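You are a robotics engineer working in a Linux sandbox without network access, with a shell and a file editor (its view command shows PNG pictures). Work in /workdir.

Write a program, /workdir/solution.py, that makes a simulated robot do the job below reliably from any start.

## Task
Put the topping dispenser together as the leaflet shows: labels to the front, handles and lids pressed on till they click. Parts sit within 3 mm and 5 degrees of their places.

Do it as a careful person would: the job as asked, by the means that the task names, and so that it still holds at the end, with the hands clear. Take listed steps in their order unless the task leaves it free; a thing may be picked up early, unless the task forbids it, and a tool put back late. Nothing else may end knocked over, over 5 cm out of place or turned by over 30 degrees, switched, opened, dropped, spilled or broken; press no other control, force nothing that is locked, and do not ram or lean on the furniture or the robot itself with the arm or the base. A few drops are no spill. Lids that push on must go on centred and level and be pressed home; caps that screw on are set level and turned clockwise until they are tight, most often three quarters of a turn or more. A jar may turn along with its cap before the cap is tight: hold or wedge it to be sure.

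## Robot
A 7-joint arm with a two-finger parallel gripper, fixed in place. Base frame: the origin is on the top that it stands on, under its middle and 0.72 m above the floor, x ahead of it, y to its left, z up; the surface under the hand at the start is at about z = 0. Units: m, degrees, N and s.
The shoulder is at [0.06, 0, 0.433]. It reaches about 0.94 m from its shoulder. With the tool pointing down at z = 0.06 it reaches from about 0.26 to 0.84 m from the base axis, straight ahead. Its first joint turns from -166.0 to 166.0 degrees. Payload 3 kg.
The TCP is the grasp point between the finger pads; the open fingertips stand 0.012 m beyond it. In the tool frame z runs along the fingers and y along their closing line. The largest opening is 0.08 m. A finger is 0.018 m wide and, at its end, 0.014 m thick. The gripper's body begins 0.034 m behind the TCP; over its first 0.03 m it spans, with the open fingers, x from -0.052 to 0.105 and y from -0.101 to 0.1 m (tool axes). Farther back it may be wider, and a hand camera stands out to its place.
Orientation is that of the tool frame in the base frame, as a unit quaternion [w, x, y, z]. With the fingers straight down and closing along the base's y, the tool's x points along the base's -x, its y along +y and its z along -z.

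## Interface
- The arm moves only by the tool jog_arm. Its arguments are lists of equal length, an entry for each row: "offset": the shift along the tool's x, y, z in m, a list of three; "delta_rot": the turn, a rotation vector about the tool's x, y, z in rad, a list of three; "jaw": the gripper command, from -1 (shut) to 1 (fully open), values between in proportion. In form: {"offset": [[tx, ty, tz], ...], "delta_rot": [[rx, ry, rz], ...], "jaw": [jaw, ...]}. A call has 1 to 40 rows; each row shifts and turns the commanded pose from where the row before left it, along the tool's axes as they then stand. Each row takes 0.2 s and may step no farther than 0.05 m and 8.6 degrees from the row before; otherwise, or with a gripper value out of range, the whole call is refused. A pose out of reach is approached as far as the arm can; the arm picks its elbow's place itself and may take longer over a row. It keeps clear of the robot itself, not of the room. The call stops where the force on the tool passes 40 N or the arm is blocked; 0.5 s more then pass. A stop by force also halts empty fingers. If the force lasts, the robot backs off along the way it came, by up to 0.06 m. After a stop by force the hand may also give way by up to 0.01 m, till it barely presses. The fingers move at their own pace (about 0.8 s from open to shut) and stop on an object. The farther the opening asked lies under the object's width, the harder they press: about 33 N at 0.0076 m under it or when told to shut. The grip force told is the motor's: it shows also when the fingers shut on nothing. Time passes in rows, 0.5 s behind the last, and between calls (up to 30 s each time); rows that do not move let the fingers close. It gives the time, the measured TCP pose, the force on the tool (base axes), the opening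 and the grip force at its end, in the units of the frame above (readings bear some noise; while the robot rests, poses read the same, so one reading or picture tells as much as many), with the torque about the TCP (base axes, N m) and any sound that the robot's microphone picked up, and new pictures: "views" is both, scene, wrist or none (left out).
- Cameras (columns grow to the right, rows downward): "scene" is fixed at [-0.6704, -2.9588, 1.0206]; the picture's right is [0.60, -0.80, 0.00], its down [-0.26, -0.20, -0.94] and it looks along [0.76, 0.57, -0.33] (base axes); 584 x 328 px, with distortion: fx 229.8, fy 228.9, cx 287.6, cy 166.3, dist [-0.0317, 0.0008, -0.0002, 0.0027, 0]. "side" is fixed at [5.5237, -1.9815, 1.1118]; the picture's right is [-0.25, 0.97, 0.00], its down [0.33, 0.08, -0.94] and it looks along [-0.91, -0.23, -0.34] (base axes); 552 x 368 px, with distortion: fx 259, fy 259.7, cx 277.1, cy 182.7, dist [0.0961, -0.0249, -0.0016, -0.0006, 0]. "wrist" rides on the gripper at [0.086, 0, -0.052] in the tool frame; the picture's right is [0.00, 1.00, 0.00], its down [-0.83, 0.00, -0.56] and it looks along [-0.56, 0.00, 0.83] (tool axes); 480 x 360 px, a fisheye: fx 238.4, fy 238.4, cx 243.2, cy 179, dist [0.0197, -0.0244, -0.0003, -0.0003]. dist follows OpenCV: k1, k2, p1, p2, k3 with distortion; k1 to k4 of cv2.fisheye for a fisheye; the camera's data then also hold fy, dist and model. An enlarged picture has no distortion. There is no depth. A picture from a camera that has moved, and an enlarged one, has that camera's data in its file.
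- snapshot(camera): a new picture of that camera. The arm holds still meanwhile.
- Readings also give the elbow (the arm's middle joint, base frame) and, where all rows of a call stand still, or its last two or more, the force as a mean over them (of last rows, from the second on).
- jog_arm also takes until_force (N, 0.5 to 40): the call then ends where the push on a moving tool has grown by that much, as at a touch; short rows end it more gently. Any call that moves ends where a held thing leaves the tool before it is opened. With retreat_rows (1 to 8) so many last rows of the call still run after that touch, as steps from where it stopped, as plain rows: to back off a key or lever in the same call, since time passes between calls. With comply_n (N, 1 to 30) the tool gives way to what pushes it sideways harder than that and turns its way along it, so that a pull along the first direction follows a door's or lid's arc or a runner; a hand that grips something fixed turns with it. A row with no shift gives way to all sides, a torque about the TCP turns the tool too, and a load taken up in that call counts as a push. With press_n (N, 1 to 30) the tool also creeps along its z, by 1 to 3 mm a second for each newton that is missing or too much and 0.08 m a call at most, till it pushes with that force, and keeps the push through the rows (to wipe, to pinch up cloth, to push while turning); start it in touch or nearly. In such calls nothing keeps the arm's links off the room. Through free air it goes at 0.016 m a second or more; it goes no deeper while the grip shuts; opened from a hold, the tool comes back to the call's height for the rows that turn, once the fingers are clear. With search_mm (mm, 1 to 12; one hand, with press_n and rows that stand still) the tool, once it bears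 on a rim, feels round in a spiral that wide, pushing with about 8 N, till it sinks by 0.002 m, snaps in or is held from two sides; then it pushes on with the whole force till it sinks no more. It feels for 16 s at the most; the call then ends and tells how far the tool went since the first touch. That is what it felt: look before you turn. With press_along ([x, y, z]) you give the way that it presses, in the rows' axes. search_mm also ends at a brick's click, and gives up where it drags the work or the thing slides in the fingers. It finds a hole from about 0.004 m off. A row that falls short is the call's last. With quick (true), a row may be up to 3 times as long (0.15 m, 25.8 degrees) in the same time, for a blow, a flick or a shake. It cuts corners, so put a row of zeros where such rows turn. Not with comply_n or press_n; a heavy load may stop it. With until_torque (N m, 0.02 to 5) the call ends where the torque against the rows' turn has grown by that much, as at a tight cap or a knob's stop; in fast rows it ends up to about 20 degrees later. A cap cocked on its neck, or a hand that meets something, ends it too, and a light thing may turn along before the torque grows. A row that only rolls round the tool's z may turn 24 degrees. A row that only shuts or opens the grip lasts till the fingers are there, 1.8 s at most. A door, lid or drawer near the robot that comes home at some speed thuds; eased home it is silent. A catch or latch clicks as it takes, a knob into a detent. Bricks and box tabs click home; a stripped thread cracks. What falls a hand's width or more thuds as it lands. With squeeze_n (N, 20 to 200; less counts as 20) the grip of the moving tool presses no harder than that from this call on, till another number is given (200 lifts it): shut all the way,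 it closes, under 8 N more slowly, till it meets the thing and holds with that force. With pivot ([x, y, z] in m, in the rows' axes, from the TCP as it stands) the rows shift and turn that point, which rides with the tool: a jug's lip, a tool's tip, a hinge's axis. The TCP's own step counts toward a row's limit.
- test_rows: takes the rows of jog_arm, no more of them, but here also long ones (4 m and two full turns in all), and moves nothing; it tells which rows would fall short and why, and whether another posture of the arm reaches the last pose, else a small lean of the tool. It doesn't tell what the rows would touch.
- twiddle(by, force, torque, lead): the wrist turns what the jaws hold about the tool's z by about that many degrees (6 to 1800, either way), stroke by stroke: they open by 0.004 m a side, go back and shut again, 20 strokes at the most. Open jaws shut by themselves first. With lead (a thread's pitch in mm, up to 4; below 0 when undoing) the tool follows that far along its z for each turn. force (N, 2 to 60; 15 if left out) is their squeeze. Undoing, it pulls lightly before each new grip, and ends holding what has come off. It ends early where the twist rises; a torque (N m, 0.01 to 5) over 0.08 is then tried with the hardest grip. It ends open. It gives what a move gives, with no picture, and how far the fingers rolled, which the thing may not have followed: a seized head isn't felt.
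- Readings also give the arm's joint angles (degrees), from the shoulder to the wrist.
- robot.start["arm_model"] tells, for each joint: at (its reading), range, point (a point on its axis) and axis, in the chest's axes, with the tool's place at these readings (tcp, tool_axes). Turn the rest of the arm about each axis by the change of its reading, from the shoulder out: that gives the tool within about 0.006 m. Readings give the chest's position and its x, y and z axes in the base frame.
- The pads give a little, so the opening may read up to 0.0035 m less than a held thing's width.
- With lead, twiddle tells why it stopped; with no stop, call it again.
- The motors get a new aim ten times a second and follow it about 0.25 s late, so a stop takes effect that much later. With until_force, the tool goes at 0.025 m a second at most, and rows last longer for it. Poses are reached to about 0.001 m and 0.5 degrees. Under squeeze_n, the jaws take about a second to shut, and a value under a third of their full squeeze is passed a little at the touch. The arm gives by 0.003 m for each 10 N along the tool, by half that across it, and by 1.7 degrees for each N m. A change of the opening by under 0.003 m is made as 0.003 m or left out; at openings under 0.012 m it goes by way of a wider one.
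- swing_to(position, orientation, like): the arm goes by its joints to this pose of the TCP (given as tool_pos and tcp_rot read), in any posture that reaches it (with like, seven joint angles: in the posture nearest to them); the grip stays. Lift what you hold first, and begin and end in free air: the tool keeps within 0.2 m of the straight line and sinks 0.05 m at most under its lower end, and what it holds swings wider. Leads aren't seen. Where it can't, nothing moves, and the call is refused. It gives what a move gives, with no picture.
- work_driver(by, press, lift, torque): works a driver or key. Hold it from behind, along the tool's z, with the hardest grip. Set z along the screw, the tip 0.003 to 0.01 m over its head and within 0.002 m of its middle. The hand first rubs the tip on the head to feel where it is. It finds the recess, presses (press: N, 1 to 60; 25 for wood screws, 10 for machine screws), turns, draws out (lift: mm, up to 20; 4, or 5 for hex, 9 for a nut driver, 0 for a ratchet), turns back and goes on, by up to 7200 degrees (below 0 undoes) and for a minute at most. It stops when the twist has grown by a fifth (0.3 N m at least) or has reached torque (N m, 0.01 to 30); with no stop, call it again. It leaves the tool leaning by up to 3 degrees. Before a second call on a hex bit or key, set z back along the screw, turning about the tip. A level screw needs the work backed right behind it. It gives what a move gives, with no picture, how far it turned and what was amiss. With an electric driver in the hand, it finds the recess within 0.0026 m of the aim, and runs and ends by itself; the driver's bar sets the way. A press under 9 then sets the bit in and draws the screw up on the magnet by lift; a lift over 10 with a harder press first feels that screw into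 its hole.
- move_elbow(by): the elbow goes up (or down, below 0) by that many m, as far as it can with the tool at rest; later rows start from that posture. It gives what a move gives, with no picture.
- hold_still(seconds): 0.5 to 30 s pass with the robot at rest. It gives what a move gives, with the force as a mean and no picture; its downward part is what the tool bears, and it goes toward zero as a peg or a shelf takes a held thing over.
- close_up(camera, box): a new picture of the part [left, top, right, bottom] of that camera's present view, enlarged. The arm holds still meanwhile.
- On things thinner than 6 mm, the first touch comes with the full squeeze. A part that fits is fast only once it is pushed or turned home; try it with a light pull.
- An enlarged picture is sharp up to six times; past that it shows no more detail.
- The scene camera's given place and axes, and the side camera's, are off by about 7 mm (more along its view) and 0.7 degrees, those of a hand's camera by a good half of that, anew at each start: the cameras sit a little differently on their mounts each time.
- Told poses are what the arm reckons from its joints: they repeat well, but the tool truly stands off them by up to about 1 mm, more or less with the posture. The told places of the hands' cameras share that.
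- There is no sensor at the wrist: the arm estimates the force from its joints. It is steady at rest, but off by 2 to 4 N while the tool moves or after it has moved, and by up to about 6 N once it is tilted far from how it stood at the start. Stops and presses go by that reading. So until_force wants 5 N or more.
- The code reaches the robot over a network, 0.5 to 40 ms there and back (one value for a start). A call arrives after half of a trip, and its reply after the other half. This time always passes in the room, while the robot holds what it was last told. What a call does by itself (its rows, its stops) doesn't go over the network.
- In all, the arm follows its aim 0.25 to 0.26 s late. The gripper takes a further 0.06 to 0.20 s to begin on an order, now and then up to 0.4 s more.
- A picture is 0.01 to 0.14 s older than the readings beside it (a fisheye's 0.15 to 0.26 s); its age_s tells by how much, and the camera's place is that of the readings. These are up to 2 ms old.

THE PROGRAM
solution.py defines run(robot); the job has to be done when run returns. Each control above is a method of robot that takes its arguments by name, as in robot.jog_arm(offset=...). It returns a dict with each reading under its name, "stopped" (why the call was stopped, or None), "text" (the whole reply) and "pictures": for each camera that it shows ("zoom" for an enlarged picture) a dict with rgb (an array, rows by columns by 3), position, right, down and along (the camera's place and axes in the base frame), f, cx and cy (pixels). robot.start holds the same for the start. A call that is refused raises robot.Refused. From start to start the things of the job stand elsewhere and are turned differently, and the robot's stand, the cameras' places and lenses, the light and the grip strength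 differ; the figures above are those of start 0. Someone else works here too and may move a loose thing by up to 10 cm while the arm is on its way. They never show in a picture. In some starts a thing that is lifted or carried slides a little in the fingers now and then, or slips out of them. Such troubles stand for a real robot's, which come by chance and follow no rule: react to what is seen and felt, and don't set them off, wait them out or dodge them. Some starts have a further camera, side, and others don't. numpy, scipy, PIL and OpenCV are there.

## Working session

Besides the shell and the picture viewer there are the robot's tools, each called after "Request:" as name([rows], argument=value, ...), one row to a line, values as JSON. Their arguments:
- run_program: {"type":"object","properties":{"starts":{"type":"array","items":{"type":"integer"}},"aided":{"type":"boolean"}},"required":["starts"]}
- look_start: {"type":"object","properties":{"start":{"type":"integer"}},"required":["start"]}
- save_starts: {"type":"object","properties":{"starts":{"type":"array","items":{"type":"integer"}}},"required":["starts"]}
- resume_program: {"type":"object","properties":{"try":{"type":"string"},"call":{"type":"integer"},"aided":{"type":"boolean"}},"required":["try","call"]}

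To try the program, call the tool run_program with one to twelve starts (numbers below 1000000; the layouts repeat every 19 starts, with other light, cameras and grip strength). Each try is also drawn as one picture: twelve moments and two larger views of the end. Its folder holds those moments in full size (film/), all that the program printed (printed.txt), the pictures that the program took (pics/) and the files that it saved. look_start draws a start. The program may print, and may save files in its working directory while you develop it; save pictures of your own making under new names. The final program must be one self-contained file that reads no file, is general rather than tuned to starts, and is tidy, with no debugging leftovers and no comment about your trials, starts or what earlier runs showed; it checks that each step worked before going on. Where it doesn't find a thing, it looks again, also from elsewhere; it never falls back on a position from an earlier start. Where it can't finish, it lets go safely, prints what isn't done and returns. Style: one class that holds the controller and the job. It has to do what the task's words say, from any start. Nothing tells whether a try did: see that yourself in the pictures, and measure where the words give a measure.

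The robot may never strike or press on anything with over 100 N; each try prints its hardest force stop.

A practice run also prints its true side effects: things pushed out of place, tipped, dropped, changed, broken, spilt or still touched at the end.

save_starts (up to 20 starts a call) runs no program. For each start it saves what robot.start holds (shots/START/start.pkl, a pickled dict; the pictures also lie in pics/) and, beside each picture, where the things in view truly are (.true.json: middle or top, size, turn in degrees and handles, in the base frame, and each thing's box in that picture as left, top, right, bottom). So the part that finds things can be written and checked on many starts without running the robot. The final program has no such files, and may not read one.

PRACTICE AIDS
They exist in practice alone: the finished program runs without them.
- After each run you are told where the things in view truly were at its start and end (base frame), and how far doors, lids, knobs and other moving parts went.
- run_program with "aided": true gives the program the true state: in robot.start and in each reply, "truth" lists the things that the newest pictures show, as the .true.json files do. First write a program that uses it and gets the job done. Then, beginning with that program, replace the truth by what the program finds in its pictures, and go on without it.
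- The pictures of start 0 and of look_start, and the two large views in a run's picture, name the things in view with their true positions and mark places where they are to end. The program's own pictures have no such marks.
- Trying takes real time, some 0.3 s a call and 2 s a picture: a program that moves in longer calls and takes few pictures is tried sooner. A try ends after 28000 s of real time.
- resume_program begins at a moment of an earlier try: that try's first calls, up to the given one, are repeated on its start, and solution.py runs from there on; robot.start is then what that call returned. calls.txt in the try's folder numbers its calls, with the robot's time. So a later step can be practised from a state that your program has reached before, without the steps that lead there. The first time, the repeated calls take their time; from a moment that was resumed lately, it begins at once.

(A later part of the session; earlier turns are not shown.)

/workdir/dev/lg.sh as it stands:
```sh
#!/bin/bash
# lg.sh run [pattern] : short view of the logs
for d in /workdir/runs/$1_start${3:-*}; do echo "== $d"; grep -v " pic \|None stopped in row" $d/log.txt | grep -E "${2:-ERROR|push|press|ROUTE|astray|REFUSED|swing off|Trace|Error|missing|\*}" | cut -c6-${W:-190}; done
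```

```bash
cd /workdir; cat src/g_plan* src/h_look*
```

```text
    # -------------------------------------------------------------- clearance

    def boxes(self, kind, poses):
        """Centres, axes (as rows) and half sizes of the boxes round a thing, for each of the poses."""
        rows = np.array(self.BOUNDS[kind], float)
        limits = rows[:, :6].reshape(-1, 3, 2) * MM
        frames = np.array([self.turn("x", row[6]) @ self.shift(*box.mean(1)) for row, box in zip(rows, limits)])
        return self.placed_boxes(np.asarray(poses)[:, None] @ frames, np.diff(limits)[..., 0] / 2)

    def hand_at(self, poses, opening, first=0):
        limits = self.hand_boxes(opening)[first:] * MM
        frames = np.array([self.shift(*box.mean(1)) for box in limits])
        return self.placed_boxes(np.asarray(poses)[:, None] @ frames, np.diff(limits)[..., 0] / 2)

    @staticmethod
    def placed_boxes(frames, halves):
        centres = frames[..., :3, 3]
        return centres, frames[..., :3, :3].swapaxes(-1, -2), np.broadcast_to(halves, centres.shape)

    @staticmethod
    def lowest(boxes):
        centres, axes, halves = boxes
        return (centres[..., 2] - (np.abs(axes[..., 2]) * halves).sum(-1)).min(1)

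    def separation(self, boxes, thing):
        """For each row of boxes, at least how far it is from the thing."""
        centres, axes, halves = boxes
        others, other_axes, other_halves = (part[0] for part in self.boxes(thing.kind, [thing.pose]))
        offsets = others - centres[:, :, None]
        gaps = (np.linalg.norm(offsets, axis=3) - np.linalg.norm(halves, axis=2)[..., None]
                - np.linalg.norm(other_halves, axis=1))
        row, box, other = np.nonzero(gaps < 0.08)
        own, their = axes[row, box], other_axes[other]
        tests = np.concatenate([own, their, np.cross(own[:, :, None], their[:, None]).reshape(-1, 9, 3)], 1)
        sizes = np.linalg.norm(tests, axis=2)
        spans = (np.abs(tests @ offsets[row, box, other, :, None])
                 - np.abs(tests @ own.swapaxes(1, 2)) @ halves[row, box, :, None]
                 - np.abs(tests @ their.swapaxes(1, 2)) @ other_halves[other, :, None])[..., 0]
        gaps[row, box, other] = np.where(sizes > 0.01, spans / np.maximum(sizes, 0.01), -1).max(1, initial=-1)
        return gaps.min((1, 2))

    def others(self, *skip):
        return [thing for thing in self.things if not any(thing is one for one in (self.held, *skip))]

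    def gaps(self, angles, opening, things):
        """For each row of joint angles, how far the hand and forearm stay from each thing."""
        poses, points, axes = self.forward(angles)
        wrist, across = points[:, 5], axes[:, 5]
        forearm = points[:, 3] - wrist
        forearm -= across * (forearm * across).sum(1, keepdims=True)
        forearm /= np.linalg.norm(forearm, axis=1, keepdims=True)
        frame = np.stack([across, forearm, np.cross(across, forearm)], 1)
        arm = (np.stack([wrist, wrist + 0.2 * forearm], 1), np.stack([frame, frame], 1),
               np.broadcast_to([[0.1, 0.05, 0.05], [0.08, 0.15, 0.06]], (len(wrist), 2, 3)))
        hand = self.hand_at(poses, opening)
        both = [np.concatenate(pair, 1) for pair in zip(hand, arm)]
        return np.array([self.separation(hand if thing.kind == "robot" else both, thing) for thing in things]).T

    def clearance(self, poses, opening, things):
        """The gaps to the things at each tool pose, and the room left in the joints."""
        angles, room = self.postures(poses)
        return self.gaps(angles, opening, things), room

    # ----------------------------------------------------------------- travel

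    def route(self, goal):
        """The lowest way to the goal over everything, or None: tool poses for the way up and joint
        angles for the way across."""
        a, b = self.to_polar(self.tool), self.to_polar(goal)
        opening, things = max(self.reading["grip_width"], 0.04 * (self.jaw + 1)), self.others()
        for extra, radii in itertools.product(np.arange(0, 0.4, 0.04), ((0, 1), (0.34, 0.62))):
            vias = [self.from_polar([np.clip(end[0], *radii), end[1], max(a[2], b[2]) + extra, *end[3:]])
                    for end in (a, b)]
            up, down = self.arc(self.tool, vias[0]), self.arc(vias[1], goal)
            angles, room = self.postures([self.tool, *up, vias[1], *down])
            count = len(up) + 1
            if room[count - 1:count + 1].min() < 15 or room[count:].min() <= 0:
                continue
            stops = self.postures(self.arc(*vias, 0.45))[0]
            across = np.vstack([np.linspace(*ends, 8) for ends in zip([angles[count - 1], *stops], stops)])
            angles = np.vstack([angles[:count], across, angles[count:]])
            poses, gaps = self.forward(angles)[0], self.gaps(angles, opening, things)
            low = self.lowest(self.hand_at(poses, 0.08))
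            if self.held:
                load = self.boxes(self.held.kind, poses @ self.grip)
                gaps = np.minimum(gaps, np.array([self.separation(load, thing) for thing in things]).T)
                low = np.minimum(low, self.lowest(load))
            need = np.full(gaps.shape, 0.025)
            for leg, end, via in ((slice(count), 0, a), (slice(count + len(across), None), -1, b)):
                plumb = radii[0] < via[0] < radii[1]
                need[leg] = np.minimum(MM if plumb else 0.015, gaps[end] - 2 * MM)
            if (gaps > need).all() and low[count:count + len(across)].min() > 0.115:
                return up, stops
        return None

    def swing(self, angles):
        """Goes by the joints, which keeps the elbow from wandering off to a side."""
        pose = self.forward(angles[None])[0][0]
        x, y, z, w = Rotation.from_matrix(pose[:3, :3]).as_quat().tolist()
        try:
            self.note(self.robot.swing_to(position=pose[:3, 3].tolist(), orientation=[w, x, y, z],
                                          like=np.degrees(angles).tolist()))
        except self.robot.Refused as error:
            self.log("REFUSED", error)  #D
            self.jog(self.arc(self.tool, pose), rest=2)
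        if np.abs(np.degrees(angles) - self.reading["joint angles"]).max() > 12: self.log("swing off", np.degrees(angles).round(), self.reading["joint angles"])  #D
        if self.reading["stopped"]:
            raise RuntimeError("the arm was stopped")

    def travel(self, goal, within=2 * MM):
        """Goes to the goal through free air. False if there is no way."""
        route = self.route(goal)
        if route is None:
            self.log("NO ROUTE", self.to_polar(self.tool), self.to_polar(goal))  #D
            return False
        up, stops = route
        if self.gap(self.tool, up[-1])[0] > 3 * MM:
            self.move(up)
        astray = np.abs(np.degrees(self.postures([self.tool])[0][0]) - self.reading["joint angles"]).max()
        if astray > 25:
            self.log("astray", astray, self.reading["joint angles"])  #D
            higher = self.shift(z=max(0, min(0.08, 0.42 - self.tool[2, 3]))) @ self.tool
            self.move(self.line(self.tool, higher))
            self.swing(self.postures([higher])[0][0])
        for angles in stops:
            self.swing(angles)
        self.move(self.arc(self.tool, goal), rest=3)
        return self.settle(goal, within)

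    def go(self, goal):
        if not self.travel(goal):
            raise RuntimeError("the arm can't get there")

    def screens(self, *skip):
        """The shapes and poses of what may hide other things."""
        held = [(self.shapes[self.held.kind], self.tool @ self.grip)] if self.held else []
        return [(self.shapes[thing.kind], thing.pose) for thing in self.others(*skip)[1:]] + (
            [] if any(self.held is one for one in skip) else held)

    def aim(self, target, yaw, tilt, distance):
        """The tool pose from which the camera looks at the target."""
        camera = self.tool_pose((0, 0, 0), yaw, tilt) @ self.LENS
        return self.tool_pose(target - camera[:3, 3] - distance * camera[:3, 2], yaw, tilt)

    def face(self, target, distance, yaw=None, tilt=12, skip=()):
        """Brings the camera to where it sees the target, looking about toward yaw if that is given."""
        now = self.to_polar(self.tool)
        options = np.array(list(itertools.product(range(0, 360, 20), (-10, 0, 12, 25, 40), (1, 1.3, 1.7))))
        poses = [self.aim(target, option[0], option[1], option[2] * distance) for option in options]
        gaps, room = self.clearance(poses, 0.08, self.others())
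        twists = np.array([self.to_polar(pose)[3] for pose in poses])
        turns = np.abs(twists - now[3]) / 6 if yaw is None else np.abs((options[:, 0] - yaw + 180) % 360 - 180)
        costs = turns + np.abs(options[:, 1] - tilt) + 40 * options[:, 2] + 3 * np.maximum(0, 25 - room)
        usable = (gaps.min(1) > 0.035) & (room > 14) & (self.lowest(self.hand_at(poses, 0.08)) > 0.125)
        near = target + 0.02 * np.vstack([np.eye(3), -np.eye(3)[:2]])
        for index in np.flatnonzero(usable)[np.argsort(costs[usable])][:60]:
            eye = (poses[index] @ self.LENS)[:3, 3]
            if not any(self.blocked(*screen, near, eye).any() for screen in self.screens(*skip)):
                if self.travel(poses[index], 5 * MM):
                    return True
        return False

    # ---------------------------------------------------------------- looking

    def overview(self, radius=0.36, offset=0):
        """Wide pictures of the whole table from high above."""
        bearings = np.array([-65, -25, 15, 55, 95]) + offset
        views = []
        for bearing in bearings[::1 if self.to_polar(self.tool)[1] < 15 else -1]:
            camera = self.from_polar([radius, bearing, 0.56, 0, 0, 0]) @ self.turn("y", 22)
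            if self.travel(camera @ self.shift(*-self.LENS[:3, 3]), 0.01):
                views.append(self.snapshot())
        return views

    def showing(self, views, point, screens=()):
        return [view for view in views if not self.hidden(view, point[None], [*screens, *self.hand(view)])[0]]

    def middle(self, thing):
        return self.apply(thing.pose, self.shapes[thing.kind].middle)

    def outline(self, thing, margin):
        """Points round a thing, for an enlarged picture of it."""
        corners = self.apply(thing.pose, self.shapes[thing.kind].corners)
        return np.vstack([corners + margin * way for way in (*np.eye(3)[:2], *-np.eye(3)[:2])])

    def search_large(self, kind, views, heights, turns, span, count):
        """Fits of the stand or a leaflet at the places that are most like it, the best first."""
        shape, fits = self.shapes[kind], []
        for pose in self.sweep(shape, heights, views, count):
            seen = self.showing(views, self.apply(pose, shape.middle))
            if seen:
                fits.append(self.match(shape, [pose @ self.turn("z", turn) for turn in turns], seen, span, 0.004, tries=2))
        self.log(kind, [(pose[:2, 3], agree) for pose, agree in fits])  #D
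        return sorted(fits, key=lambda entry: -entry[1])

    def survey(self):
        """Finds the stand and the leaflets, measures the camera's place on the hand and finds the parts."""
        views = [self.wide]
        for radius, offset in ((0.36, 0), (0.46, -20), (0.3, 20)):
            views += self.overview(radius, offset)
            fits = self.search_large("stand", views, [0.1045], (0, 180), 0.028, 2)
            if fits and fits[0][1] > 0.35:
                break
        else:
            raise RuntimeError("the stand isn't to be seen")
        self.stand = self.thing("stand", None, fits[0][0])
        self.things.append(self.stand)
        self.find_leaflets(views, 0.35)
        self.calibrate(views)
        self.find_leaflets(views, 0.7)
        self.find_parts(views, upright=True)
        self.find_missing()
        self.table = ConvexHull([thing.pose[:2, 3] for thing in self.things if thing.kind != "leaflet"]).equations

    def find_leaflets(self, views, least):
        """Takes the best fit of a leaflet, and all others that are good enough, as obstacles."""
        self.things = self.things[:2]
        for pose, agree in self.search_large("leaflet", views, [0, 0.265], (-2, 0, 2), 0.06, 4):
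            leaflet = self.thing("leaflet", None, pose)
            if agree > (least if len(self.things) > 2 else 0.35) and not self.overlaps(leaflet, 0.03):
                self.things.append(leaflet)
                self.log("leaflet", agree, self.truth(leaflet))  #D

    def calibrate(self, wide):
        """Fits the camera's place on the hand to pictures of the stand from all sides."""
        stand, shape, views = self.stand, self.shapes["stand"], []
        top = self.apply(stand.pose, np.array([0, 0, 0.1]))
        bearing = self.to_polar(stand.pose @ self.DOWN)[1]
        for twist in (-80, 0, 80, 170):
            if self.face(top, 0.28, bearing + twist, skip=[stand]):
                views.append(self.close_up(self.outline(stand, 0.02)))
        spread, mount = (10, 10, 0, 0, 0, 5), (8, 8, 8, 1, 1, 1)
        pose, agree = self.fit(shape, stand.pose, views, spread, self.screens(stand),
                               (20, 14, 10, 8, 5, 3, 2, 1.5, 1.5, 1.5), mount_spread=mount)
        self.log("calibrate", len(views), agree, self.between(np.eye(4), self.mount) * 1000)  #D
        stand.pose, agree = self.fit(shape, pose, views + wide, spread, self.screens(stand),
                                     (3, 3, 2, 2, 1.5, 1.5, 1.5), mount_spread=mount)
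        self.log("calibrate", agree, self.between(np.eye(4), self.mount) * 1000, self.truth(stand))  #D
        strips = [self.apply(stand.pose, self.block(x + np.arange(-25, 26, 5), [-40], (87, 93, 99)) * MM) for x in (-50, 50)]
        votes = 0.0
        for view, (strip, sign) in itertools.product(views + wide, zip(strips, (1, -1))):
            first, second = (self.likeness(view, colour) for colour in self.colours)
            seen = ~self.hidden(view, strip, self.screens())
            votes += sign * (seen * self.sample(first - second, self.project(view, strip[None]))).sum()
        self.log("strips", votes)  #D
        if votes < 0:
            self.colours = self.colours[::-1]

    def lying(self, kind, upright):
        """The ways in which a part may lie on the table."""
        rests = np.array(self.PARTS[kind].rests, float)
        if upright:
            rests = rests[1:2] if kind == "handle" else rests[:1]
        return [self.upright(up) for up in rests]

    def match_part(self, kind, place, rests, views, screens, span, fine):
        """The best fit of a part that lies in one of the rests near the place."""
        shape, fits = self.shapes[kind], []
        for rest in rests:
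            on_end = abs(rest[2, 1 if kind == "handle" else 2]) > 0.9 and kind != "wheel"
            period = 180 if not on_end else 1 if kind == "handle" else 90
            spread = (5, 5, 0.3 * fine, 0, 0, 8 * (period > 1))
            poses = [self.lay(kind, self.turn("z", yaw) @ rest, place) for yaw in range(0, period, 6 if fine else 15)]
            pose, agree = self.match(shape, poses, views, span, 0.002 if fine else 0.003, screens, spread, tries=2 + fine)
            fits.append((agree, pose, spread))
            if period == 180 or kind == "chute":
                other = self.lay(kind, self.turn("z", period) @ pose, self.apply(pose, shape.middle)[:2])
                fits.append((*self.match(shape, [other], views, 0.008, 0.002, screens, spread)[::-1], spread))
        fits = sorted(fits, key=lambda entry: -entry[0])[:1 + fine]
        return max((self.shake(shape, pose, agree, views, spread, screens, count=8 * fine) for agree, pose, spread in fits),
                   key=lambda entry: entry[1])

    def overlaps(self, part, depth=8 * MM):
        boxes = self.boxes(part.kind, [part.pose])
        return min(self.separation(boxes, thing)[0] for thing in self.others(part)
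                   if (part.kind, thing.kind) != ("leaflet", "robot")) < -depth

    def missing(self, kind, colour):
        return self.PARTS[kind].colours.count(colour) - sum((thing.kind, thing.colour) == (kind, colour) for thing in self.things)

    def find_parts(self, views, upright):
        """Looks in the wide pictures for the parts that aren't known, and makes sure of each from close by."""
        for kind in ("hopper", "wheel", "chute", "lid", "handle"):
            height, radius = np.array(self.PARTS[kind].patch) * MM
            rests = self.lying(kind, upright)
            for colour in sorted(set(self.PARTS[kind].colours)):
                if not self.missing(kind, colour):
                    continue
                screens, guesses = self.screens(), []
                for place, _ in self.spots(colour, height, radius, views, screens, 25 if colour == "white" else 10):
                    seen = self.showing(views, place, screens)
                    if seen and not self.overlaps(self.thing("handle", None, self.shift(*place))):
                        pose, agree = self.match_part(kind, place[:2], rests, seen, screens, 0.015, False)
                        tint = np.mean([self.tint(view, self.shapes[kind], pose, colour) for view in seen])
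                        guesses.append((agree * tint, self.thing(kind, colour, pose)))
                for score, part in sorted(guesses, key=lambda entry: -entry[0])[:5]:
                    if score > 0.15 and self.missing(kind, colour) and not self.overlaps(part):
                        self.things.append(part)
                        if not self.study(part, rests):
                            self.forget(part)
                        self.log("found", kind, colour, score, self.truth(part))  #D

    def forget(self, part):
        self.things = [thing for thing in self.things if thing is not part]

    def find_missing(self):
        """Looks over the table again, from other places each time, until all parts are known."""
        for radius, offset in ((0.36, 0), (0.46, -20), (0.3, 20), (None, None)):
            lost = [kind for kind, spec in self.PARTS.items() for colour in set(spec.colours) if self.missing(kind, colour)]
            if not lost or radius is None:
                return not lost
            self.log("missing", lost)  #D
            self.find_parts(self.overview(radius, offset), upright=False)

    def study(self, part, rests, yaw=None):
        """Measures a loose part from close by. False if it isn't there."""
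        if not self.face(self.middle(part), 0.25, yaw, 12 if yaw is None else 0, skip=[part]):
            return False
        view = self.close_up(self.outline(part, 0.025))
        pose, agree = self.match_part(part.kind, self.middle(part)[:2], rests, [view], self.screens(part), 0.02, True)
        tint = self.tint(view, self.shapes[part.kind], pose, part.colour)
        self.log("study", part.kind, agree, tint); self.show("study", view, [(part.kind, pose)])  #D
        if agree < 0.45 or tint < 0.4:
            return False
        part.pose, part.view = pose, view
        return not self.overlaps(part)

    def find_label(self, hopper):
        """Looks at the hopper's sides in turn and turns its pose so that the label is on its front."""
        patch = self.block(np.arange(-18, 19, 4), [-28.2], np.arange(51, 70, 3)) * MM
        plain = self.block(np.arange(-18, 19, 4), [-28.2], (28, 34, 40, 80, 86)) * MM
        sides = [hopper.pose @ self.turn("z", angle) for angle in range(0, 360, 90)]
        pale, view = {}, hopper.view
        for _ in range(5):
            saturation = cv2.cvtColor(view.rgb.astype(np.float32) / 255, cv2.COLOR_RGB2HSV)[..., 1]
            for index, side in enumerate(sides):
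                label, rest = self.apply(side, patch), self.apply(side, plain)
                ray = self.eye(view) - label.mean(0)
                seen = ~self.hidden(view, label, [*self.screens(hopper), *self.hand(view)])
                if -side[:3, 1] @ ray > 0.2 * np.linalg.norm(ray) and seen.mean() > 0.6:
                    inner, outer = (np.percentile(self.sample(saturation, self.project(view, points[None])), share)
                                    for points, share in ((label[seen], 35), (rest, 65)))
                    pale[index] = 1 - inner / (outer + 0.02)
            self.log("label", pale)  #D
            if max(pale.values(), default=0) > 0.5 or len(pale) == 4:
                break
            ways = [side[:3, 1] for index, side in enumerate(sides) if index not in pale]
            way = ways[0] + (ways[-1] if abs(ways[0] @ ways[-1]) < 0.5 else 0)
            self.face(self.middle(hopper), 0.22, np.degrees(np.arctan2(way[1], way[0])), -5, skip=[hopper])
            view = self.close_up(self.outline(hopper, 0.01))
        unseen = [index for index in range(4) if index not in pale]
        if max(pale.values(), default=0) > 0.5:
            hopper.pose = sides[max(pale, key=pale.get)]
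        elif len(unseen) == 1:
            hopper.pose = sides[unseen[0]]
        else:
            raise RuntimeError("its label isn't to be seen")
        hopper.labelled = True
        self.log("label", self.truth(hopper))  #D

    def refit(self, thing, pose, view, span, spread, turns=(0,), axes=None, ways=(0, 1), shakes=6):
        """Fits a thing that should be close to the pose; turns are about the axis that is across the ways."""
        axes = np.eye(4) if axes is None else axes
        frame = self.shift(*self.apply(pose, self.shapes[thing.kind].middle))
        frame[:3, :3] = axes[:3, :3]
        poses = [frame @ self.turn("xyz"[3 - sum(ways)], turn) @ np.linalg.solve(frame, pose) for turn in turns]
        return self.match(self.shapes[thing.kind], poses, [view], span, max(span / 10, 0.5 * MM), self.screens(thing),
                          spread, axes, axes[:3, list(ways)].T, 2, shakes)

    def measure_grip(self, view):
        """Measures how the held part sits in the fingers. False if the picture doesn't tell."""
        part, shape, expected = self.held, self.shapes[self.held.kind], self.tool @ self.grip
        screens = self.screens(part)
        free, seen = (self.edges(view, shape, expected, [*some, *self.hand(view)])[2].sum() for some in ([], screens))
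        if seen < 0.6 * free:
            self.log("grip hidden", seen / free)  #D
            return False
        roll, spin = {"wheel": (10, 1), "handle": (0, 1), "lid": (1, 5)}.get(part.kind, (0.5, 0.5))
        pose, agree = self.fit(shape, expected, [view], (2, 1, 2, roll, 1, spin), screens, (4, 3, 2, 1.5, 1.5), self.tool)
        slid, better = self.refit(part, expected, view, 0.01, (4, 1, 4, roll, 5, spin), range(-12, 13, 4), self.tool, (0, 2))
        self.log("grip", part.kind, agree, self.delta(expected, pose, self.tool), better, self.delta(expected, slid, self.tool), self.truth(part, pose))  #D
        if better > agree + 0.04:
            pose, agree = slid, better
        if agree > 0.4:
            self.grip = np.linalg.solve(self.tool, pose)
        return agree > 0.4

    def measure_mate(self, mate, view):
        pose, agree = self.refit(mate, mate.pose, view, 0.005, (3, 3, 2, 0, 0, 2))
        self.log("mate", mate.kind, agree, self.delta(mate.pose, pose, self.stand.pose), self.truth(mate, pose))  #D
        if agree > 0.4:
            mate.pose = pose
        return agree > 0.4

    def look_again(self, part):
        """Measures a loose part from where the hand is; returns by how much it was off."""
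        view = self.close_up(self.outline(part, 0.015))
        turning = part.kind != "handle" or self.ready(part)
        pose, agree = self.refit(part, part.pose, view, 0.012, (5, 5, 0.5, 0, 0, 8 * turning),
                                 range(-12, 13, 4) if turning else (0,))
        self.log("look", part.kind, agree, self.delta(part.pose, pose), self.truth(part, pose)); self.show("take", view, [(part.kind, pose)])  #D
        if agree < 0.4:
            self.forget(part)
            raise RuntimeError("it isn't where it lay")
        off, part.pose = self.gap(part.pose, pose), pose
        return off
```

```bash
cd /workdir; cat src/i_grasp* src/j_act*; cat dev/dbg.py
```

```text
    # --------------------------------------------------------------- planning

    def fitted(self, kind, slot):
        """The part of that kind in the slot, or None."""
        return next((thing for thing in self.things if thing.kind == kind and thing.slot == slot), None)

    def loose(self, kind=None):
        return [thing for thing in self.things
                if thing.kind in self.PARTS and thing.slot is None and kind in (None, thing.kind)]

    def mate(self, kind, slot):
        return self.stand if kind == "chute" else self.fitted(self.PARTS[kind].onto, slot)

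    def goal(self, kind, slot, like=None):
        """Where the part belongs; of its like turns, the one nearest to the given pose."""
        pose = self.mate(kind, slot).pose @ self.shift(*np.array(self.PARTS[kind].place) * MM)
        if kind == "chute":
            pose = pose @ self.shift(0.1 * slot - 0.05)
        return pose if like is None else self.twin(kind, pose, like)

    def twin(self, kind, pose, like):
        axis, step = self.PARTS[kind].twins
        return max((pose @ self.turn(axis, angle) for angle in range(0, 360, step)),
                   key=lambda other: np.sum(other[:3, :3] * like[:3, :3]))

    def grasps(self, part, tilts, aside=False):
        """Ways to take a part where it lies; with aside, also those that only serve to move it."""
        x, y, z = np.eye(3)
        ring = [self.turn("z" if part.kind == "lid" else "y", angle)[:3, 0] for angle in range(0, 180, 15)]
        holds = {
            "chute": [((0, 0, 70), (x, y), 56, 0)],
            "wheel": [((0, -36.5, 0.5), ring[::4], 8, 0), ((0, -39.5, 5), ring[:1], 8, 15)],
            "handle": [((0, -3, 0), ring, 32, 0), ((0, -7, 0), ring[:1], 32, 5), ((0, -7, 5), ring[:1], 32, 12)],
            "hopper": [((0, 0, 80), (x, y), 56, 0)],
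            "lid": [((0, 0, 24), ring, 18, 0)],
        }[part.kind]
        if aside:
            holds += {"chute": [((0, 0, 22), (x, y), 44, 20)], "wheel": [((0, 7, 0), (x,), 40, 5), ((0, 40, 0), (x,), 8, 15)],
                      "handle": [], "hopper": [((0, 0, 22), (x, y), 56, 20)], "lid": [((0, 0, 8), (x, y), 56, 20)]}[part.kind]
        found = []
        for point, ways, width, cost in holds:
            for way, side, tilt in itertools.product(ways, (1, -1), tilts):
                way = side * part.pose[:3, :3] @ way
                if abs(way[2]) < 0.13:
                    lean = np.radians(abs(tilt))
                    tip = (12 * np.cos(lean) + 9 * np.sin(lean)) * MM
                    place = self.apply(part.pose, np.array(point) * MM)
                    place[2] = max(place[2] + (tip - 12 * MM) * (part.kind == "lid"), tip + 2.5 * MM)
                    tool = self.tool_pose(place, np.degrees(np.arctan2(-way[0], way[1])), tilt)
                    found.append(SimpleNamespace(grip=np.linalg.solve(tool, part.pose), width=width * MM, tilt=tilt,
                                                 opening=min(80, width + 22) * MM, cost=cost + abs(tilt) / 2))
        body = self.hand_at([np.linalg.inv(grasp.grip) for grasp in found] + [np.eye(4)], 0, 6)
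        clear = self.separation(body, self.thing(part.kind, None, np.eye(4))) > 2 * MM
        return [grasp for grasp, good in zip(found, clear) if good]

    def strain(self, part, tools, opening, backs=((0, 0, 0), (0, 0, 0.04), (0, 0, 0.08))):
        """How awkward each tool pose and the way to it are: infinite where they can't be, and BLOCKED
        more for each loose part that is in the way."""
        tools, things = np.array(tools), self.others(part)
        movable = np.array([thing.kind in self.PARTS and thing.slot is None for thing in things])
        gaps, room = np.ones((len(tools), len(things))), np.full(len(tools), 90.0)
        gaps[:, 0] = self.lowest(self.hand_at(tools, 0, 6))
        for back in [*backs, None]:
            usable = (gaps[:, ~movable].min(1) > 2 * MM) & (room > 3)
            if back is not None and usable.any():
                nearer, less = self.clearance(self.shift(*back) @ tools[usable], opening, things)
                gaps[usable], room[usable] = np.minimum(gaps[usable], nearer), np.minimum(room[usable], less)
        blocks = movable & (gaps < 4 * MM)
        costs = 60 * np.exp(-np.where(blocks, 1, gaps).min(1).clip(0) / (6 * MM)) + 2 * np.maximum(0, 22 - room)
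        return np.where(usable, costs + self.BLOCKED * blocks.sum(1), np.inf)

    def in_the_way(self, part, grasp):
        tool, things = part.pose @ np.linalg.inv(grasp.grip), [thing for thing in self.loose() if thing is not part]
        gaps = self.clearance([self.shift(z=up) @ tool for up in (0, 0.04, 0.08)], grasp.opening, things)[0]
        return [thing for thing, gap in zip(things, gaps.T) if gap.min() < 4 * MM]

    def best_grasps(self, part, grasps, count):
        """The easiest of the grasps, with the strain of the pick added to their cost."""
        for opening in {grasp.opening for grasp in grasps}:
            group = [grasp for grasp in grasps if grasp.opening == opening]
            for grasp, cost in zip(group, self.strain(part, [part.pose @ np.linalg.inv(g.grip) for g in group], opening)):
                grasp.cost += cost
        return sorted((grasp for grasp in grasps if np.isfinite(grasp.cost)), key=lambda grasp: grasp.cost)[:count]

    def ready(self, part):
        """Whether the part lies on the table the same way up as it is to be fitted."""
        return abs(part.pose[2, 1]) < 0.3 if part.kind in ("wheel", "handle") else part.pose[2, 2] > 0.9

    def plan_fit(self, part, slot):
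        """The best way to take the part from where it lies to its slot, or None."""
        spec, goal = self.PARTS[part.kind], self.goal(part.kind, slot)
        grasps = self.best_grasps(part, self.grasps(part, range(-30, 41, 10)), 100) if self.ready(part) else []
        if not grasps:
            return None
        axis, step = spec.twins
        angles = range(0, 360, step) if axis == "z" else (0, -15, 15, -30, 30)
        options = list(itertools.product(grasps, angles))
        tools = [goal @ self.turn(axis, angle) @ np.linalg.inv(grasp.grip) for grasp, angle in options]
        out = -goal[:3, :3] @ spec.way * (spec.depth + 15) * MM
        costs = self.strain(part, tools, grasps[0].width + 0.01, [(0, 0, 0), out, (0, 0, 0.05), out + (0, 0, 0.025)])
        costs += [grasp.cost + abs(angle) / 3 * (axis == "y") for grasp, angle in options]
        best = costs.argmin()
        if np.isfinite(costs[best]):
            return SimpleNamespace(part=part, grasp=options[best][0], tool=tools[best], slot=slot, cost=costs[best])
        return None

    def free_spots(self, part, count=8):
        """The most open places among those between which the parts lay, and the room round them."""
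        cells = self.level(0)[::4, ::4].reshape(-1, 3)
        reach = np.linalg.norm(cells[:, :2] - self.shoulder[:2], axis=1)
        inside = (cells[:, :2] @ self.table[:, :2].T + self.table[:, 2]).max(1) < 0
        cells = cells[inside & (reach > 0.24) & (reach < 0.66)]
        posts = self.placed_boxes(np.array([[self.shift(*cell[:2], 0.03)] for cell in cells]), [MM, MM, 0.03])
        room = np.min([self.separation(posts, thing) for thing in self.others(part)], 0)
        spots = []
        for index in np.argsort(-room):
            if room[index] > 0.05 and all(np.linalg.norm(cells[index] - spot) > 0.05 for spot, _ in spots):
                spots.append((cells[index], room[index]))
        return spots[:count]

    def plan_move(self, part, slot=None, keep_clear=None):
        """The best way to set the part down elsewhere, turned toward the way up that it needs, or None.

        With slot, it is to be easy to fit from there; with keep_clear, out of the way of that plan.
        """
        if self.ready(part):
            pairs = [(grasp, grasp.tilt) for grasp in self.best_grasps(part, self.grasps(part, range(-20, 41, 10), True), 6)]
        else:
            quarter = 72 if part.kind == "handle" else 90
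            pairs = [(grasp, grasp.tilt + way * quarter) for way in (-1, 1)
                     for grasp in self.best_grasps(part, self.grasps(part, [-way * tilt for tilt in (25, 36, 47, 58)], True), 24)]
            pairs = [pair for pair in pairs if self.righted(part, self.tool_pose((0, 0, 0), 0, pair[1]) @ pair[0].grip)
                     and self.lowest(self.hand_at([self.set_down(part, *pair, (0, 0), 0)], 0, 6))[0] > 2 * MM]
            pairs = sorted(pairs, key=lambda pair: pair[0].cost)[:4]
        options = [SimpleNamespace(part=part, grasp=grasp, tool=self.set_down(part, grasp, tilt, spot[:2], yaw), slot=None,
                                   cost=grasp.cost + 400 * max(0, 0.14 - room))
                   for (grasp, tilt), (spot, room), yaw in itertools.product(pairs, self.free_spots(part), range(0, 360, 30))]
        if not options:
            return None
        costs = self.strain(part, [option.tool for option in options], max(grasp.opening for grasp, _ in pairs))
        if keep_clear is not None:
            hand = self.hand_at([keep_clear.part.pose @ np.linalg.inv(keep_clear.grasp.grip)], 0.08)
            for index in np.flatnonzero(np.isfinite(costs)):
                placed = self.thing(part.kind, None, options[index].tool @ options[index].grasp.grip)
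                costs[index] += self.BLOCKED * (self.separation(hand, placed)[0] < 0.015)
        for option, cost in zip(options, costs):
            option.cost += cost if cost < self.BLOCKED else np.inf
        options = sorted((option for option in options if np.isfinite(option.cost)), key=lambda option: option.cost)
        if slot is None or not options:
            return options[0] if options else None
        home, tried = part.pose, []
        for option in options:
            part.pose = self.rested(part.kind, option.tool @ option.grasp.grip)
            if len(tried) < 8 and all(self.gap(part.pose, pose)[1] > 40 or self.gap(part.pose, pose)[0] > 0.1 for _, pose in tried):
                then = self.plan_fit(part, slot) if self.ready(part) else option
                option.cost += then.cost if then else 10 * self.BLOCKED
                tried.append((option, part.pose))
                if then and then.cost < 70:
                    break
        part.pose = home
        return min((option for option, _ in tried), key=lambda option: option.cost)

    def righted(self, part, pose):
        """Whether the part, let go at the pose, is nearer to the way up that it needs."""
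        pose = self.rested(part.kind, pose)
        return abs(pose[2, 1]) < 0.3 if part.kind == "handle" else pose[2, 2] > part.pose[2, 2] + 0.3

    def set_down(self, part, grasp, tilt, place, yaw):
        """The tool pose at which the held part touches the table at the place."""
        tool, shape = self.tool_pose((0, 0, 0), yaw, tilt), self.shapes[part.kind]
        middle, corners = (self.apply(tool @ grasp.grip, points) for points in (shape.middle, shape.corners))
        return self.shift(*(place - middle[:2]), -corners[:, 2].min()) @ tool

    def rested(self, kind, pose):
        """The pose in which a part comes to lie on the table when it is let go at the pose."""
        ups = np.array(self.PARTS[kind].rests, float)
        if kind in ("wheel", "handle"):
            pose = max((pose @ self.turn("y", angle) for angle in range(0, 360, 60 if kind == "wheel" else 5)),
                       key=lambda other: other[2, 2])
        else:
            ups = np.vstack([self.apply(self.turn("z", angle), ups) for angle in range(0, 360, 90)])
        up = max(ups @ pose[:3, :3].T, key=lambda way: way[2])
        return self.lay(kind, self.upright(up) @ pose, self.apply(pose, self.shapes[kind].middle)[:2])

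    def upright(self, up):
        """The least turn that makes the direction point up."""
        axis = np.cross(up, (0, 0, 1)) + (1e-9, 0, 0)
        return self.screw(np.r_[0, 0, 0, axis / np.linalg.norm(axis) * np.arctan2(np.hypot(*up[:2]), up[2])])

    def lay(self, kind, pose, place):
        """The pose shifted so that the part lies on the table with its middle over the place."""
        shape = self.shapes[kind]
        return self.shift(*(place - self.apply(pose, shape.middle)[:2]), -self.apply(pose, shape.corners)[:, 2].min()) @ pose

    def plan(self, kind, slot):
        """The next move toward getting a part into the slot."""
        parts = [part for part in self.loose(kind) if kind != "hopper" or part.colour == self.colours[slot]]
        plans = [plan for plan in (self.plan_fit(part, slot) for part in parts) if plan]
        if min((plan.cost for plan in plans), default=np.inf) > 0.8 * self.BLOCKED:
            plans += [plan for plan in (self.plan_move(part, slot) for part in parts) if plan]
        plan = min(plans, key=lambda plan: plan.cost + 40 * (plan.slot is None), default=None)
        for _ in range(3):
            blockers = self.in_the_way(plan.part, plan.grasp) if plan else []
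            if blockers:
                plan = self.plan_move(blockers[0], keep_clear=plan)
        if plan is None:
            raise RuntimeError("there is no way to take it and fit it")
        return plan

    # --------------------------------------------------------------- handling

    def feel(self, goal, force=8, step=0.004):
        """Goes straight toward the goal until something resists. False if something did."""
        return self.jog(self.line(self.tool, goal, step), rest=2, until_force=force)

    def holding(self):
        return self.held is not None and self.reading["grip_width"] > self.width - 4 * MM

    def take(self, part, grasp):
        """Takes hold of a loose part and lifts it."""
        self.set_jaw(grasp.opening)
        self.go(self.shift(z=0.08) @ part.pose @ np.linalg.inv(grasp.grip))
        self.look_again(part)
        tool = part.pose @ np.linalg.inv(grasp.grip)
        if not (self.settle(self.shift(z=0.08) @ tool, 2 * MM) and self.feel(tool, step=0.005) and self.settle(tool, 0.6 * MM)):
            raise RuntimeError("the hand can't get down to it")
        distance, angle = self.look_again(part)
        if distance > 3 * MM or angle > 5:
            raise RuntimeError("it isn't where it lay")
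        self.set_jaw(0)
        self.log("width", self.reading["grip_width"], self.force)  #D
        if abs(self.reading["grip_width"] - grasp.width + 0.7 * MM) > 3.5 * MM:
            self.set_jaw(grasp.opening)
            self.forget(part)
            raise RuntimeError("the fingers missed it")
        self.held, self.grip, self.width = part, grasp.grip, grasp.width
        self.move(self.line(self.tool, self.shift(z=0.05) @ tool, 0.008))

    def let_go(self, opening, rest=0):
        """Opens the fingers and lifts the hand off the part."""
        self.held = None
        self.set_jaw(opening)
        self.move([self.tool] * rest + self.line(self.tool, self.shift(z=0.06) @ self.tool, 0.01), rest=3)

    def held_outline(self):
        return self.outline(self.thing(self.held.kind, None, self.tool @ self.grip), 0.008)

    def put_down(self, plan):
        """Sets the held part on the table as planned."""
        part = self.held
        self.go(self.shift(z=0.04) @ plan.tool)
        view = self.close_up(self.held_outline())
        self.measure_grip(view)
        self.show("put", view, [(part.kind, self.tool @ self.grip)])  #D
        tool = plan.tool
        if self.ready(part):
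            pose = tool @ self.grip
            tool = self.rested(part.kind, pose) @ np.linalg.inv(self.grip) if part.kind not in ("wheel", "handle") else tool
        tool = self.shift(z=-self.apply(tool @ self.grip, self.shapes[part.kind].corners)[:, 2].min()) @ tool
        self.settle(self.shift(z=0.03) @ tool, MM)
        self.feel(self.shift(z=-MM) @ tool, 6, 0.003)
        self.log("put", part.kind, self.delta(tool, self.tool), self.force)  #D
        part.pose = self.rested(part.kind, self.tool @ self.grip)
        self.let_go(self.width + 0.008, 3)

    def align(self, part, slot, like, back):
        """Brings the held part before its place, by a picture that shows both; returns the tool's goal."""
        mate, spec = self.mate(part.kind, slot), self.PARTS[part.kind]
        target = self.thing(part.kind, None, self.goal(part.kind, slot))
        view = self.close_up(np.vstack([self.held_outline(), self.outline(target, 0.02)]))
        self.measure_grip(view)
        if part.kind == "handle":
            chute = self.fitted("chute", slot)
            self.measure_mate(chute, view)
            mate.pose = self.goal("wheel", slot, mate.pose) @ self.shift(y=2.2 * MM)
        else:
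            self.measure_mate(mate, view)
        self.show("align", view, [(part.kind, self.tool @ self.grip), (mate.kind, mate.pose)] + [("chute", chute.pose)] * 1 if part.kind == "handle" else [(part.kind, self.tool @ self.grip), (mate.kind, mate.pose)])  #D
        goal = self.goal(part.kind, slot, like @ self.grip)
        tool = goal @ np.linalg.inv(self.grip)
        way = goal[:3, :3] @ spec.way
        if not self.settle(self.shift(*-way * (spec.depth + back) * MM) @ tool):
            raise RuntimeError("the arm can't get there")
        return tool, way

    def push(self, part, tool, way):
        """Pushes the held part home. False if it didn't get there."""
        self.heard = ""
        self.feel(self.shift(*way * 2 * MM) @ tool, 7 if part.kind == "handle" else 8, 0.002)
        short = (tool[:3, 3] - self.tool[:3, 3]) @ way
        self.log("push", short * 1000, self.delta(tool, self.tool, self.stand.pose), self.force, self.heard, self.truth(part, self.tool @ self.grip, True))  #D
        if part.kind not in ("handle", "lid"):
            return short < 1.5 * MM
        if short > self.PARTS[part.kind].depth * MM - 2.5 * MM:
            return False
        for _ in range(12 if part.kind == "lid" else 3):
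            if "snap" in self.heard or -self.force @ way > (42 if part.kind == "lid" else 11):
                break
            self.jog([self.shift(*way * 1.5 * MM) @ self.tool], rest=3)
            self.log("press", (tool[:3, 3] - self.tool[:3, 3]) @ way * 1000, self.force)  #D
        return "snap" in self.heard

    def seat(self, plan):
        """Fits the held part into its slot and lets go of it."""
        part, spec = self.held, self.PARTS[self.held.kind]
        way = (plan.tool @ self.grip)[:3, :3] @ spec.way
        self.go(self.shift(*-way * (spec.depth + 15) * MM) @ plan.tool)
        self.align(part, plan.slot, plan.tool, 5)
        for attempt in range(4):
            tool, way = self.align(part, plan.slot, plan.tool, 2)
            if self.push(part, tool, way):
                break
            self.move(self.line(self.tool, self.shift(*-way * (spec.depth + 8) * MM) @ tool, 0.004), rest=3)
        else:
            raise RuntimeError("it doesn't go in")
        if part.kind == "handle":
            self.settle(self.shift(*-way * 2.2 * MM) @ tool)
            wheel = self.fitted("wheel", plan.slot)
            wheel.pose = self.goal("wheel", plan.slot, wheel.pose)
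        elif part.kind == "lid":
            self.jog(self.line(self.tool, tool), rest=2)
        part.slot = plan.slot
        part.pose = self.goal(part.kind, plan.slot, self.stand.pose if part.kind != "wheel" else self.tool @ self.grip)
        self.let_go(self.width + 0.01)
        self.log("seated", part.kind, self.truth(part, rel=True))  #D

    # -------------------------------------------------------------------- job

    def recover(self):
        """Frees the hand after a step that failed."""
        self.jog([], rest=3)
        if self.held and not self.holding():
            self.forget(self.held)
            self.held = None
        self.jog(self.line(self.tool, self.shift(z=0.06) @ self.tool, 0.01), rest=2)
        if self.held:
            raise SystemExit
        self.set_jaw(0.08)

    def install(self, kind, slot):
        """Gets a part of the kind into the slot, clearing the way for it and trying again as needed."""
        for _ in range(8):
            try:
                self.find_missing()
                for hopper in self.loose("hopper") if kind == "hopper" else []:
                    if not hopper.labelled and hopper.colour == self.colours[slot]:
                        self.find_label(hopper)
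                plan = self.plan(kind, slot)
                self.log("PLAN", kind, slot, plan.part.kind, "fit" if plan.slot is not None else "move", plan.grasp.tilt, plan.cost, self.to_polar(plan.tool))  #D
                self.take(plan.part, plan.grasp)
                if plan.slot is None:
                    self.put_down(plan)
                else:
                    self.seat(plan)
                    return
            except RuntimeError as error:
                self.log("ERROR", kind, slot, error)  #D
                self.recover()
        raise RuntimeError(f"no {kind} could be fitted")

    def run(self):
        try:
            self.survey()
            slots = sorted((0, 1), key=lambda slot: self.to_polar(self.goal("chute", slot) @ self.DOWN)[0])
            for kind, slot in itertools.product(self.PARTS, slots):
                self.install(kind, slot)
        except (RuntimeError, SystemExit) as error:
            print("Not done:", error)


def run(robot):
    DispenserJob(robot).run()
import time as _time, pickle as _pickle
_KIND={'dispenser stand':'stand','chute':'chute','paddle wheel':'wheel','green hopper':'hopper','orange hopper':'hopper','dispenser handle':'handle','hopper lid':'lid','leaflet':'leaflet'}
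_T0=_time.time(); _LOG=open('log.txt','w'); _N=[0]; _TR=[[]]
def _fmt(x):
    if isinstance(x,(float,np.floating)): return '%.3g'%x if abs(x)<1 else '%.2f'%x
    if isinstance(x,np.ndarray): return '['+' '.join(_fmt(float(round(v,3))) for v in x.ravel())+']'
    if isinstance(x,(list,tuple)): return '('+' '.join(_fmt(v) for v in x)+')'
    if isinstance(x,dict): return '{'+' '.join('%s:%s'%(k,_fmt(v)) for k,v in x.items())+'}'
    return str(x)
def _log(self,*a):
    _LOG.write('%4.0f %4.0f '%(_time.time()-_T0,self.reading.get('clock',0))+' '.join(_fmt(x) for x in a)+'\n'); _LOG.flush()
def _delta(self,a,b,axes=None):
    R=np.eye(3) if axes is None else axes[:3,:3]
    return np.r_[(b[:3,3]-a[:3,3])@R*1000,Rotation.from_matrix(b[:3,:3]@a[:3,:3].T).as_rotvec(degrees=True)@R].round(1)
def _truth(self,thing,pose=None,rel=False):
    pose=thing.pose if pose is None else pose
    c=self.apply(pose,self.shapes[thing.kind].middle)
    ts=[t for t in _TR[0] if _KIND.get(t['name'])==thing.kind]
    if not ts: return 'T-'
    t=min(ts,key=lambda t:np.linalg.norm(t['centre']-c)); yaw=np.degrees(np.arctan2(pose[1,0],pose[0,0]))
    per={'chute':180,'lid':90,'handle':180}.get(thing.kind,360)
    out='T'+_fmt(((c-t['centre'])*1000).round(1))+' y%.1f t%s'%((yaw-t['yaw']+per/2)%per-per/2,t['tilt'])
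    st=[u for u in _TR[0] if u['name']=='dispenser stand']
    if rel and st: out+=' rel'+_fmt(((np.array(t['centre'])-[*st[0]['centre'][:2],0])@self.turn('z',st[0]['yaw'])[:3,:3]*1000).round(1))+' %d'%((t['yaw']-st[0]['yaw']+180)%360-180)
    return out
def _show(self,name,v,items):
    _N[0]+=1; sc=1.5
    im=cv2.resize((255*(v.rgb/255.)**0.6).astype('uint8'),None,fx=sc,fy=sc,interpolation=cv2.INTER_CUBIC)
    for kind,pose in items:
        shape=self.shapes[kind]
        idx,n,w=self.edges(v,shape,pose,[*[(self.shapes[k],p) for k,p in items if p is not pose],*self.hand(v)])
        if not len(idx): continue
        p=self.project(v,self.apply(pose,shape.points[idx])); m,c=self.find_edges(v,p,n,2)
        for q,mm,cc in zip(p,m,c):
            col=(0,255,0) if abs(mm)<0.8 and cc>0.3 else (255,255,0) if abs(mm)<1.5 and cc>0.3 else (255,0,255)
            cv2.circle(im,tuple(int(round(x*8)) for x in (q+0.5)*sc-0.5),10,col,-1,cv2.LINE_AA,3)
    cv2.imwrite('d%03d_%s_%s.jpg'%(_N[0],name,items[0][0]),im[::-1,::-1,::-1])
    keep={k:x for k,x in vars(v).items() if k not in('tones','hand')}
    _pickle.dump(dict(view=keep,items=items,mount=self.mount,grip=self.grip,things=[(t.kind,t.colour,t.pose,t.slot,t is self.held) for t in self.things],truth=_TR[0]),open('d%03d.pkl'%_N[0],'wb'))
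    self.log('   pic',_N[0])
class _Spy:
    def __init__(s,r): s.r=r; s.start=r.start; s.Refused=r.Refused; _pickle.dump(r.start,open('start.pkl','wb'))
    def __getattr__(s,n):
        f=getattr(s.r,n)
        def call(**k):
            out=f(**k)
            if out.get('truth'): _TR[0]=out['truth']
            return out
        return call
DispenserJob.log=_log; DispenserJob.delta=_delta; DispenserJob.truth=_truth; DispenserJob.show=_show
def run(robot):
    try: DispenserJob(_Spy(robot)).run()
    except Exception:
        import traceback; traceback.print_exc(); _LOG.write(traceback.format_exc()); _LOG.flush()
```

```bash
cd /workdir; W=170 dev/lg.sh 019 "." 10 | tail -70
```

```text
 626 width 0.0167 [1.18 1.58 -1.88]
 634 grip lid 0.661 [-0.2 0.1 -0.4 -0.4 -0.5 -0] 0.695 [-0.3 0.1 -0.3 -0.6 -0.5 0] T[-0.1 -0 0.2] y0.3 t0
 634 mate hopper 0.817 [0.3 -0.8 0.4 0 0 0.1] T[0.2 0.2 -0.8] y-0.5 t0
 640 grip lid 0.554 [-0.2 -0.2 0.3 0 0.3 -0.1] 0.574 [-0.9 -0.3 -0.2 1.10 -1.80 0.8] T[0.7 -0.3 0.5] y0.4 t1
 640 mate hopper 0.815 [-0.1 0.2 -0.1 0 0 0] T[0.1 0.1 -0.9] y-0.5 t0
 648 push 1.38 [0.7 -1.10 1.40 -0.1 0.2 -0] [-0.1 1.30 2.00]  T[0.1 -0.3 0.3] y0.5 t1 rel[-49.00 1.40 253.00] 89
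 650 press 1.28 [-0.64 1.05 3.48]
 651 press 1.38 [-2.14 0.19 9.40]
 652 press 1.28 [-2.03 -0.62 11.74]
 654 press 1.18 [-2.87 0.12 18.15]
 655 press 1.18 [-3.47 -2.12 20.70]
 656 press 1.08 [-4.58 -0.72 25.59]
 658   * snap None [-4.35 -3.06 26.00]
 658 press 0.376 [-4.35 -3.06 26.00]
 664 seated lid T[0.1 0.1 -0.1] y-0.5 t0 rel[-49.90 2.50 252.00] 90
 664 PLAN lid 1 lid fit 0 24.00 [0.368 44.85 0.263 -26.15 0 0]
 674 look lid 0.763 [0.2 0.3 0.1 0 0 0.1] T[0.3 -0.4 -1.30] y-0.0 t0
 684 look lid 0.559 [0.1 -0.3 0.8 0 0 0.2] T[0.4 0.3 -0.5] y0.2 t0
 686 width 0.0169 [-0.18 1.61 1.07]
 695 grip lid 0.533 [0.2 -0.2 -0.1 -1.50 0.2 -0.8] 0.646 [2.50 0.2 -0.5 -0.9 7.10 0.1] T[1.10 -0.4 -1.10] y0.5 t0
 695 mate hopper 0.854 [-0.1 -0.1 0 0 0 -0.1] T[0.3 -0.2 -1.20] y-0.4 t0
 697 grip lid 0.669 [0.4 0 -0.1 -0.3 0.2 0] 0.662 [0.5 0 -0.2 -0.3 0.3 0] T[-0.1 -0.3 0.2] y-0.3 t7
 697 mate hopper 0.773 [-0 -0 0 0 0 -0] T[0.3 -0.3 -1.10] y-0.4 t0
 705 push 3.85 [0.3 -0.3 3.80 0.2 0.2 -0.1] [-0.2 0.2 -0.2]  T[-0.4 -0 -0.4] y-0.5 t7 rel[50.20 1.50 256.00] 90
 706 press 3.95 [-0.65 -0.08 2.36]
 708 press 3.85 [0 -1.20 7.03]
 709 press 3.85 [-1.47 -2.05 10.38]
 710 press 3.75 [-0.99 -1.43 14.66]
 712 press 3.65 [-2.79 -1.70 17.93]
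 713 press 3.55 [-2.72 -1.49 22.52]
 714 press 3.55 [-3.21 -1.94 25.15]
 716 press 3.45 [-4.34 -3.04 30.15]
 717 press 3.65 [-4.79 -3.79 32.98]
 718 press 3.85 [-5.31 -4.62 36.19]
 719 press 3.85 [-0.93 -0.16 7.15]
 720 press 3.75 [-1.71 -0.94 9.69]
 722 grip lid 0.699 [0.4 0.2 -0.2 0.2 0.2 -0.1] 0.694 [0.4 0.2 -0.2 0.2 0.3 -0.1] T[-0.7 -0.4 -0.5] y-0.5 t7
 722 mate hopper 0.785 [0 -0.2 -0.2 0 0 0.3] T[0.5 -0.2 -1.30] y-0.1 t0
 730 push 3.95 [0.5 -0.3 3.90 -0.2 0.3 0.1] [-0.2 1.20 1.50]  T[-0.2 0.3 -0.5] y-1.0 t8 rel[50.20 1.50 256.00] 91
 731 press 3.85 [-0.17 1.55 3.27]
 732 press 3.75 [-1.28 0.66 8.57]
 734 press 3.75 [-1.84 0.13 11.18]
 735 press 3.65 [-3.06 -0.86 16.22]
 736 press 3.65 [-1.95 1.07 17.14]
 738 press 3.55 [-2.45 -0.31 21.85]
 739 press 3.55 [-2.30 -2.78 24.65]
 740 press 3.85 [-3.88 -2.33 29.39]
 742 press 3.85 [-4.16 -2.81 31.92]
 743 press 3.85 [-4.93 -4.00 37.09]
 744 press 4.15 [0.2 0.2 4.70]
 745 press 3.95 [-0.11 0.14 5.62]
 747 grip lid 0.701 [-0.3 -0.2 0.2 0 0 -0] 0.695 [-0.3 -0.2 0.2 0 -0 -0.1] T[-0.6 -0.1 -0.7] y-1.4 t7
 747 mate hopper 0.779 [0.1 -0.3 0.3 0 0 -0.1] T[-0.2 -0.1 -1.00] y-0.2 t0
 755 push 3.57 [0.4 0.4 3.60 0.2 0.3 -0.1] [0.3 0.9 0.3]  T[-0.7 0.1 -0.6] y-1.4 t7 rel[50.20 1.50 256.00] 91
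 756 press 3.57 [-0.26 0.65 2.09]
 757 press 3.37 [-1.47 -0.14 7.40]
 759 press 3.37 [-1.97 -0.72 10.02]
 760 press 3.27 [-3.05 -1.85 15.27]
 761 press 3.17 [-3.58 -2.29 17.93]
 763 press 3.17 [-5.06 -3.26 23.05]
 764 press 3.07 [-5.64 -1.70 25.29]
 765 press 3.07 [-6.60 -2.62 30.20]
 767 press 2.97 [-7.08 -3.42 33.08]
 768 press 3.37 [-8.08 -4.73 37.44]
 769 press 3.37 [-1.01 1.44 8.32]
 770 press 3.37 [-1.25 0.91 10.48]
 772 grip lid 0.689 [0.1 -0.3 0.1 0.1 -0.3 -0] 0.693 [0.1 -0.3 0.1 0.1 -0.3 -0] T[0.3 -0 -0.6] y-0.4 t8
 772 mate hopper 0.775 [-0 -0 -0.1 0 0 -0.1] T[-0.2 -0.2 -1.20] y-0.3 t0
 780 push 4.07 [0.1 -1.00 4.10 -0.1 0.1 -0.2] [-0.1 1.40 0.4]  T[-0.2 -0 -0.2] y-0.5 t8 rel[50.20 0.5 256.00] 90
 781 ERROR lid 1 it doesn't go in
```

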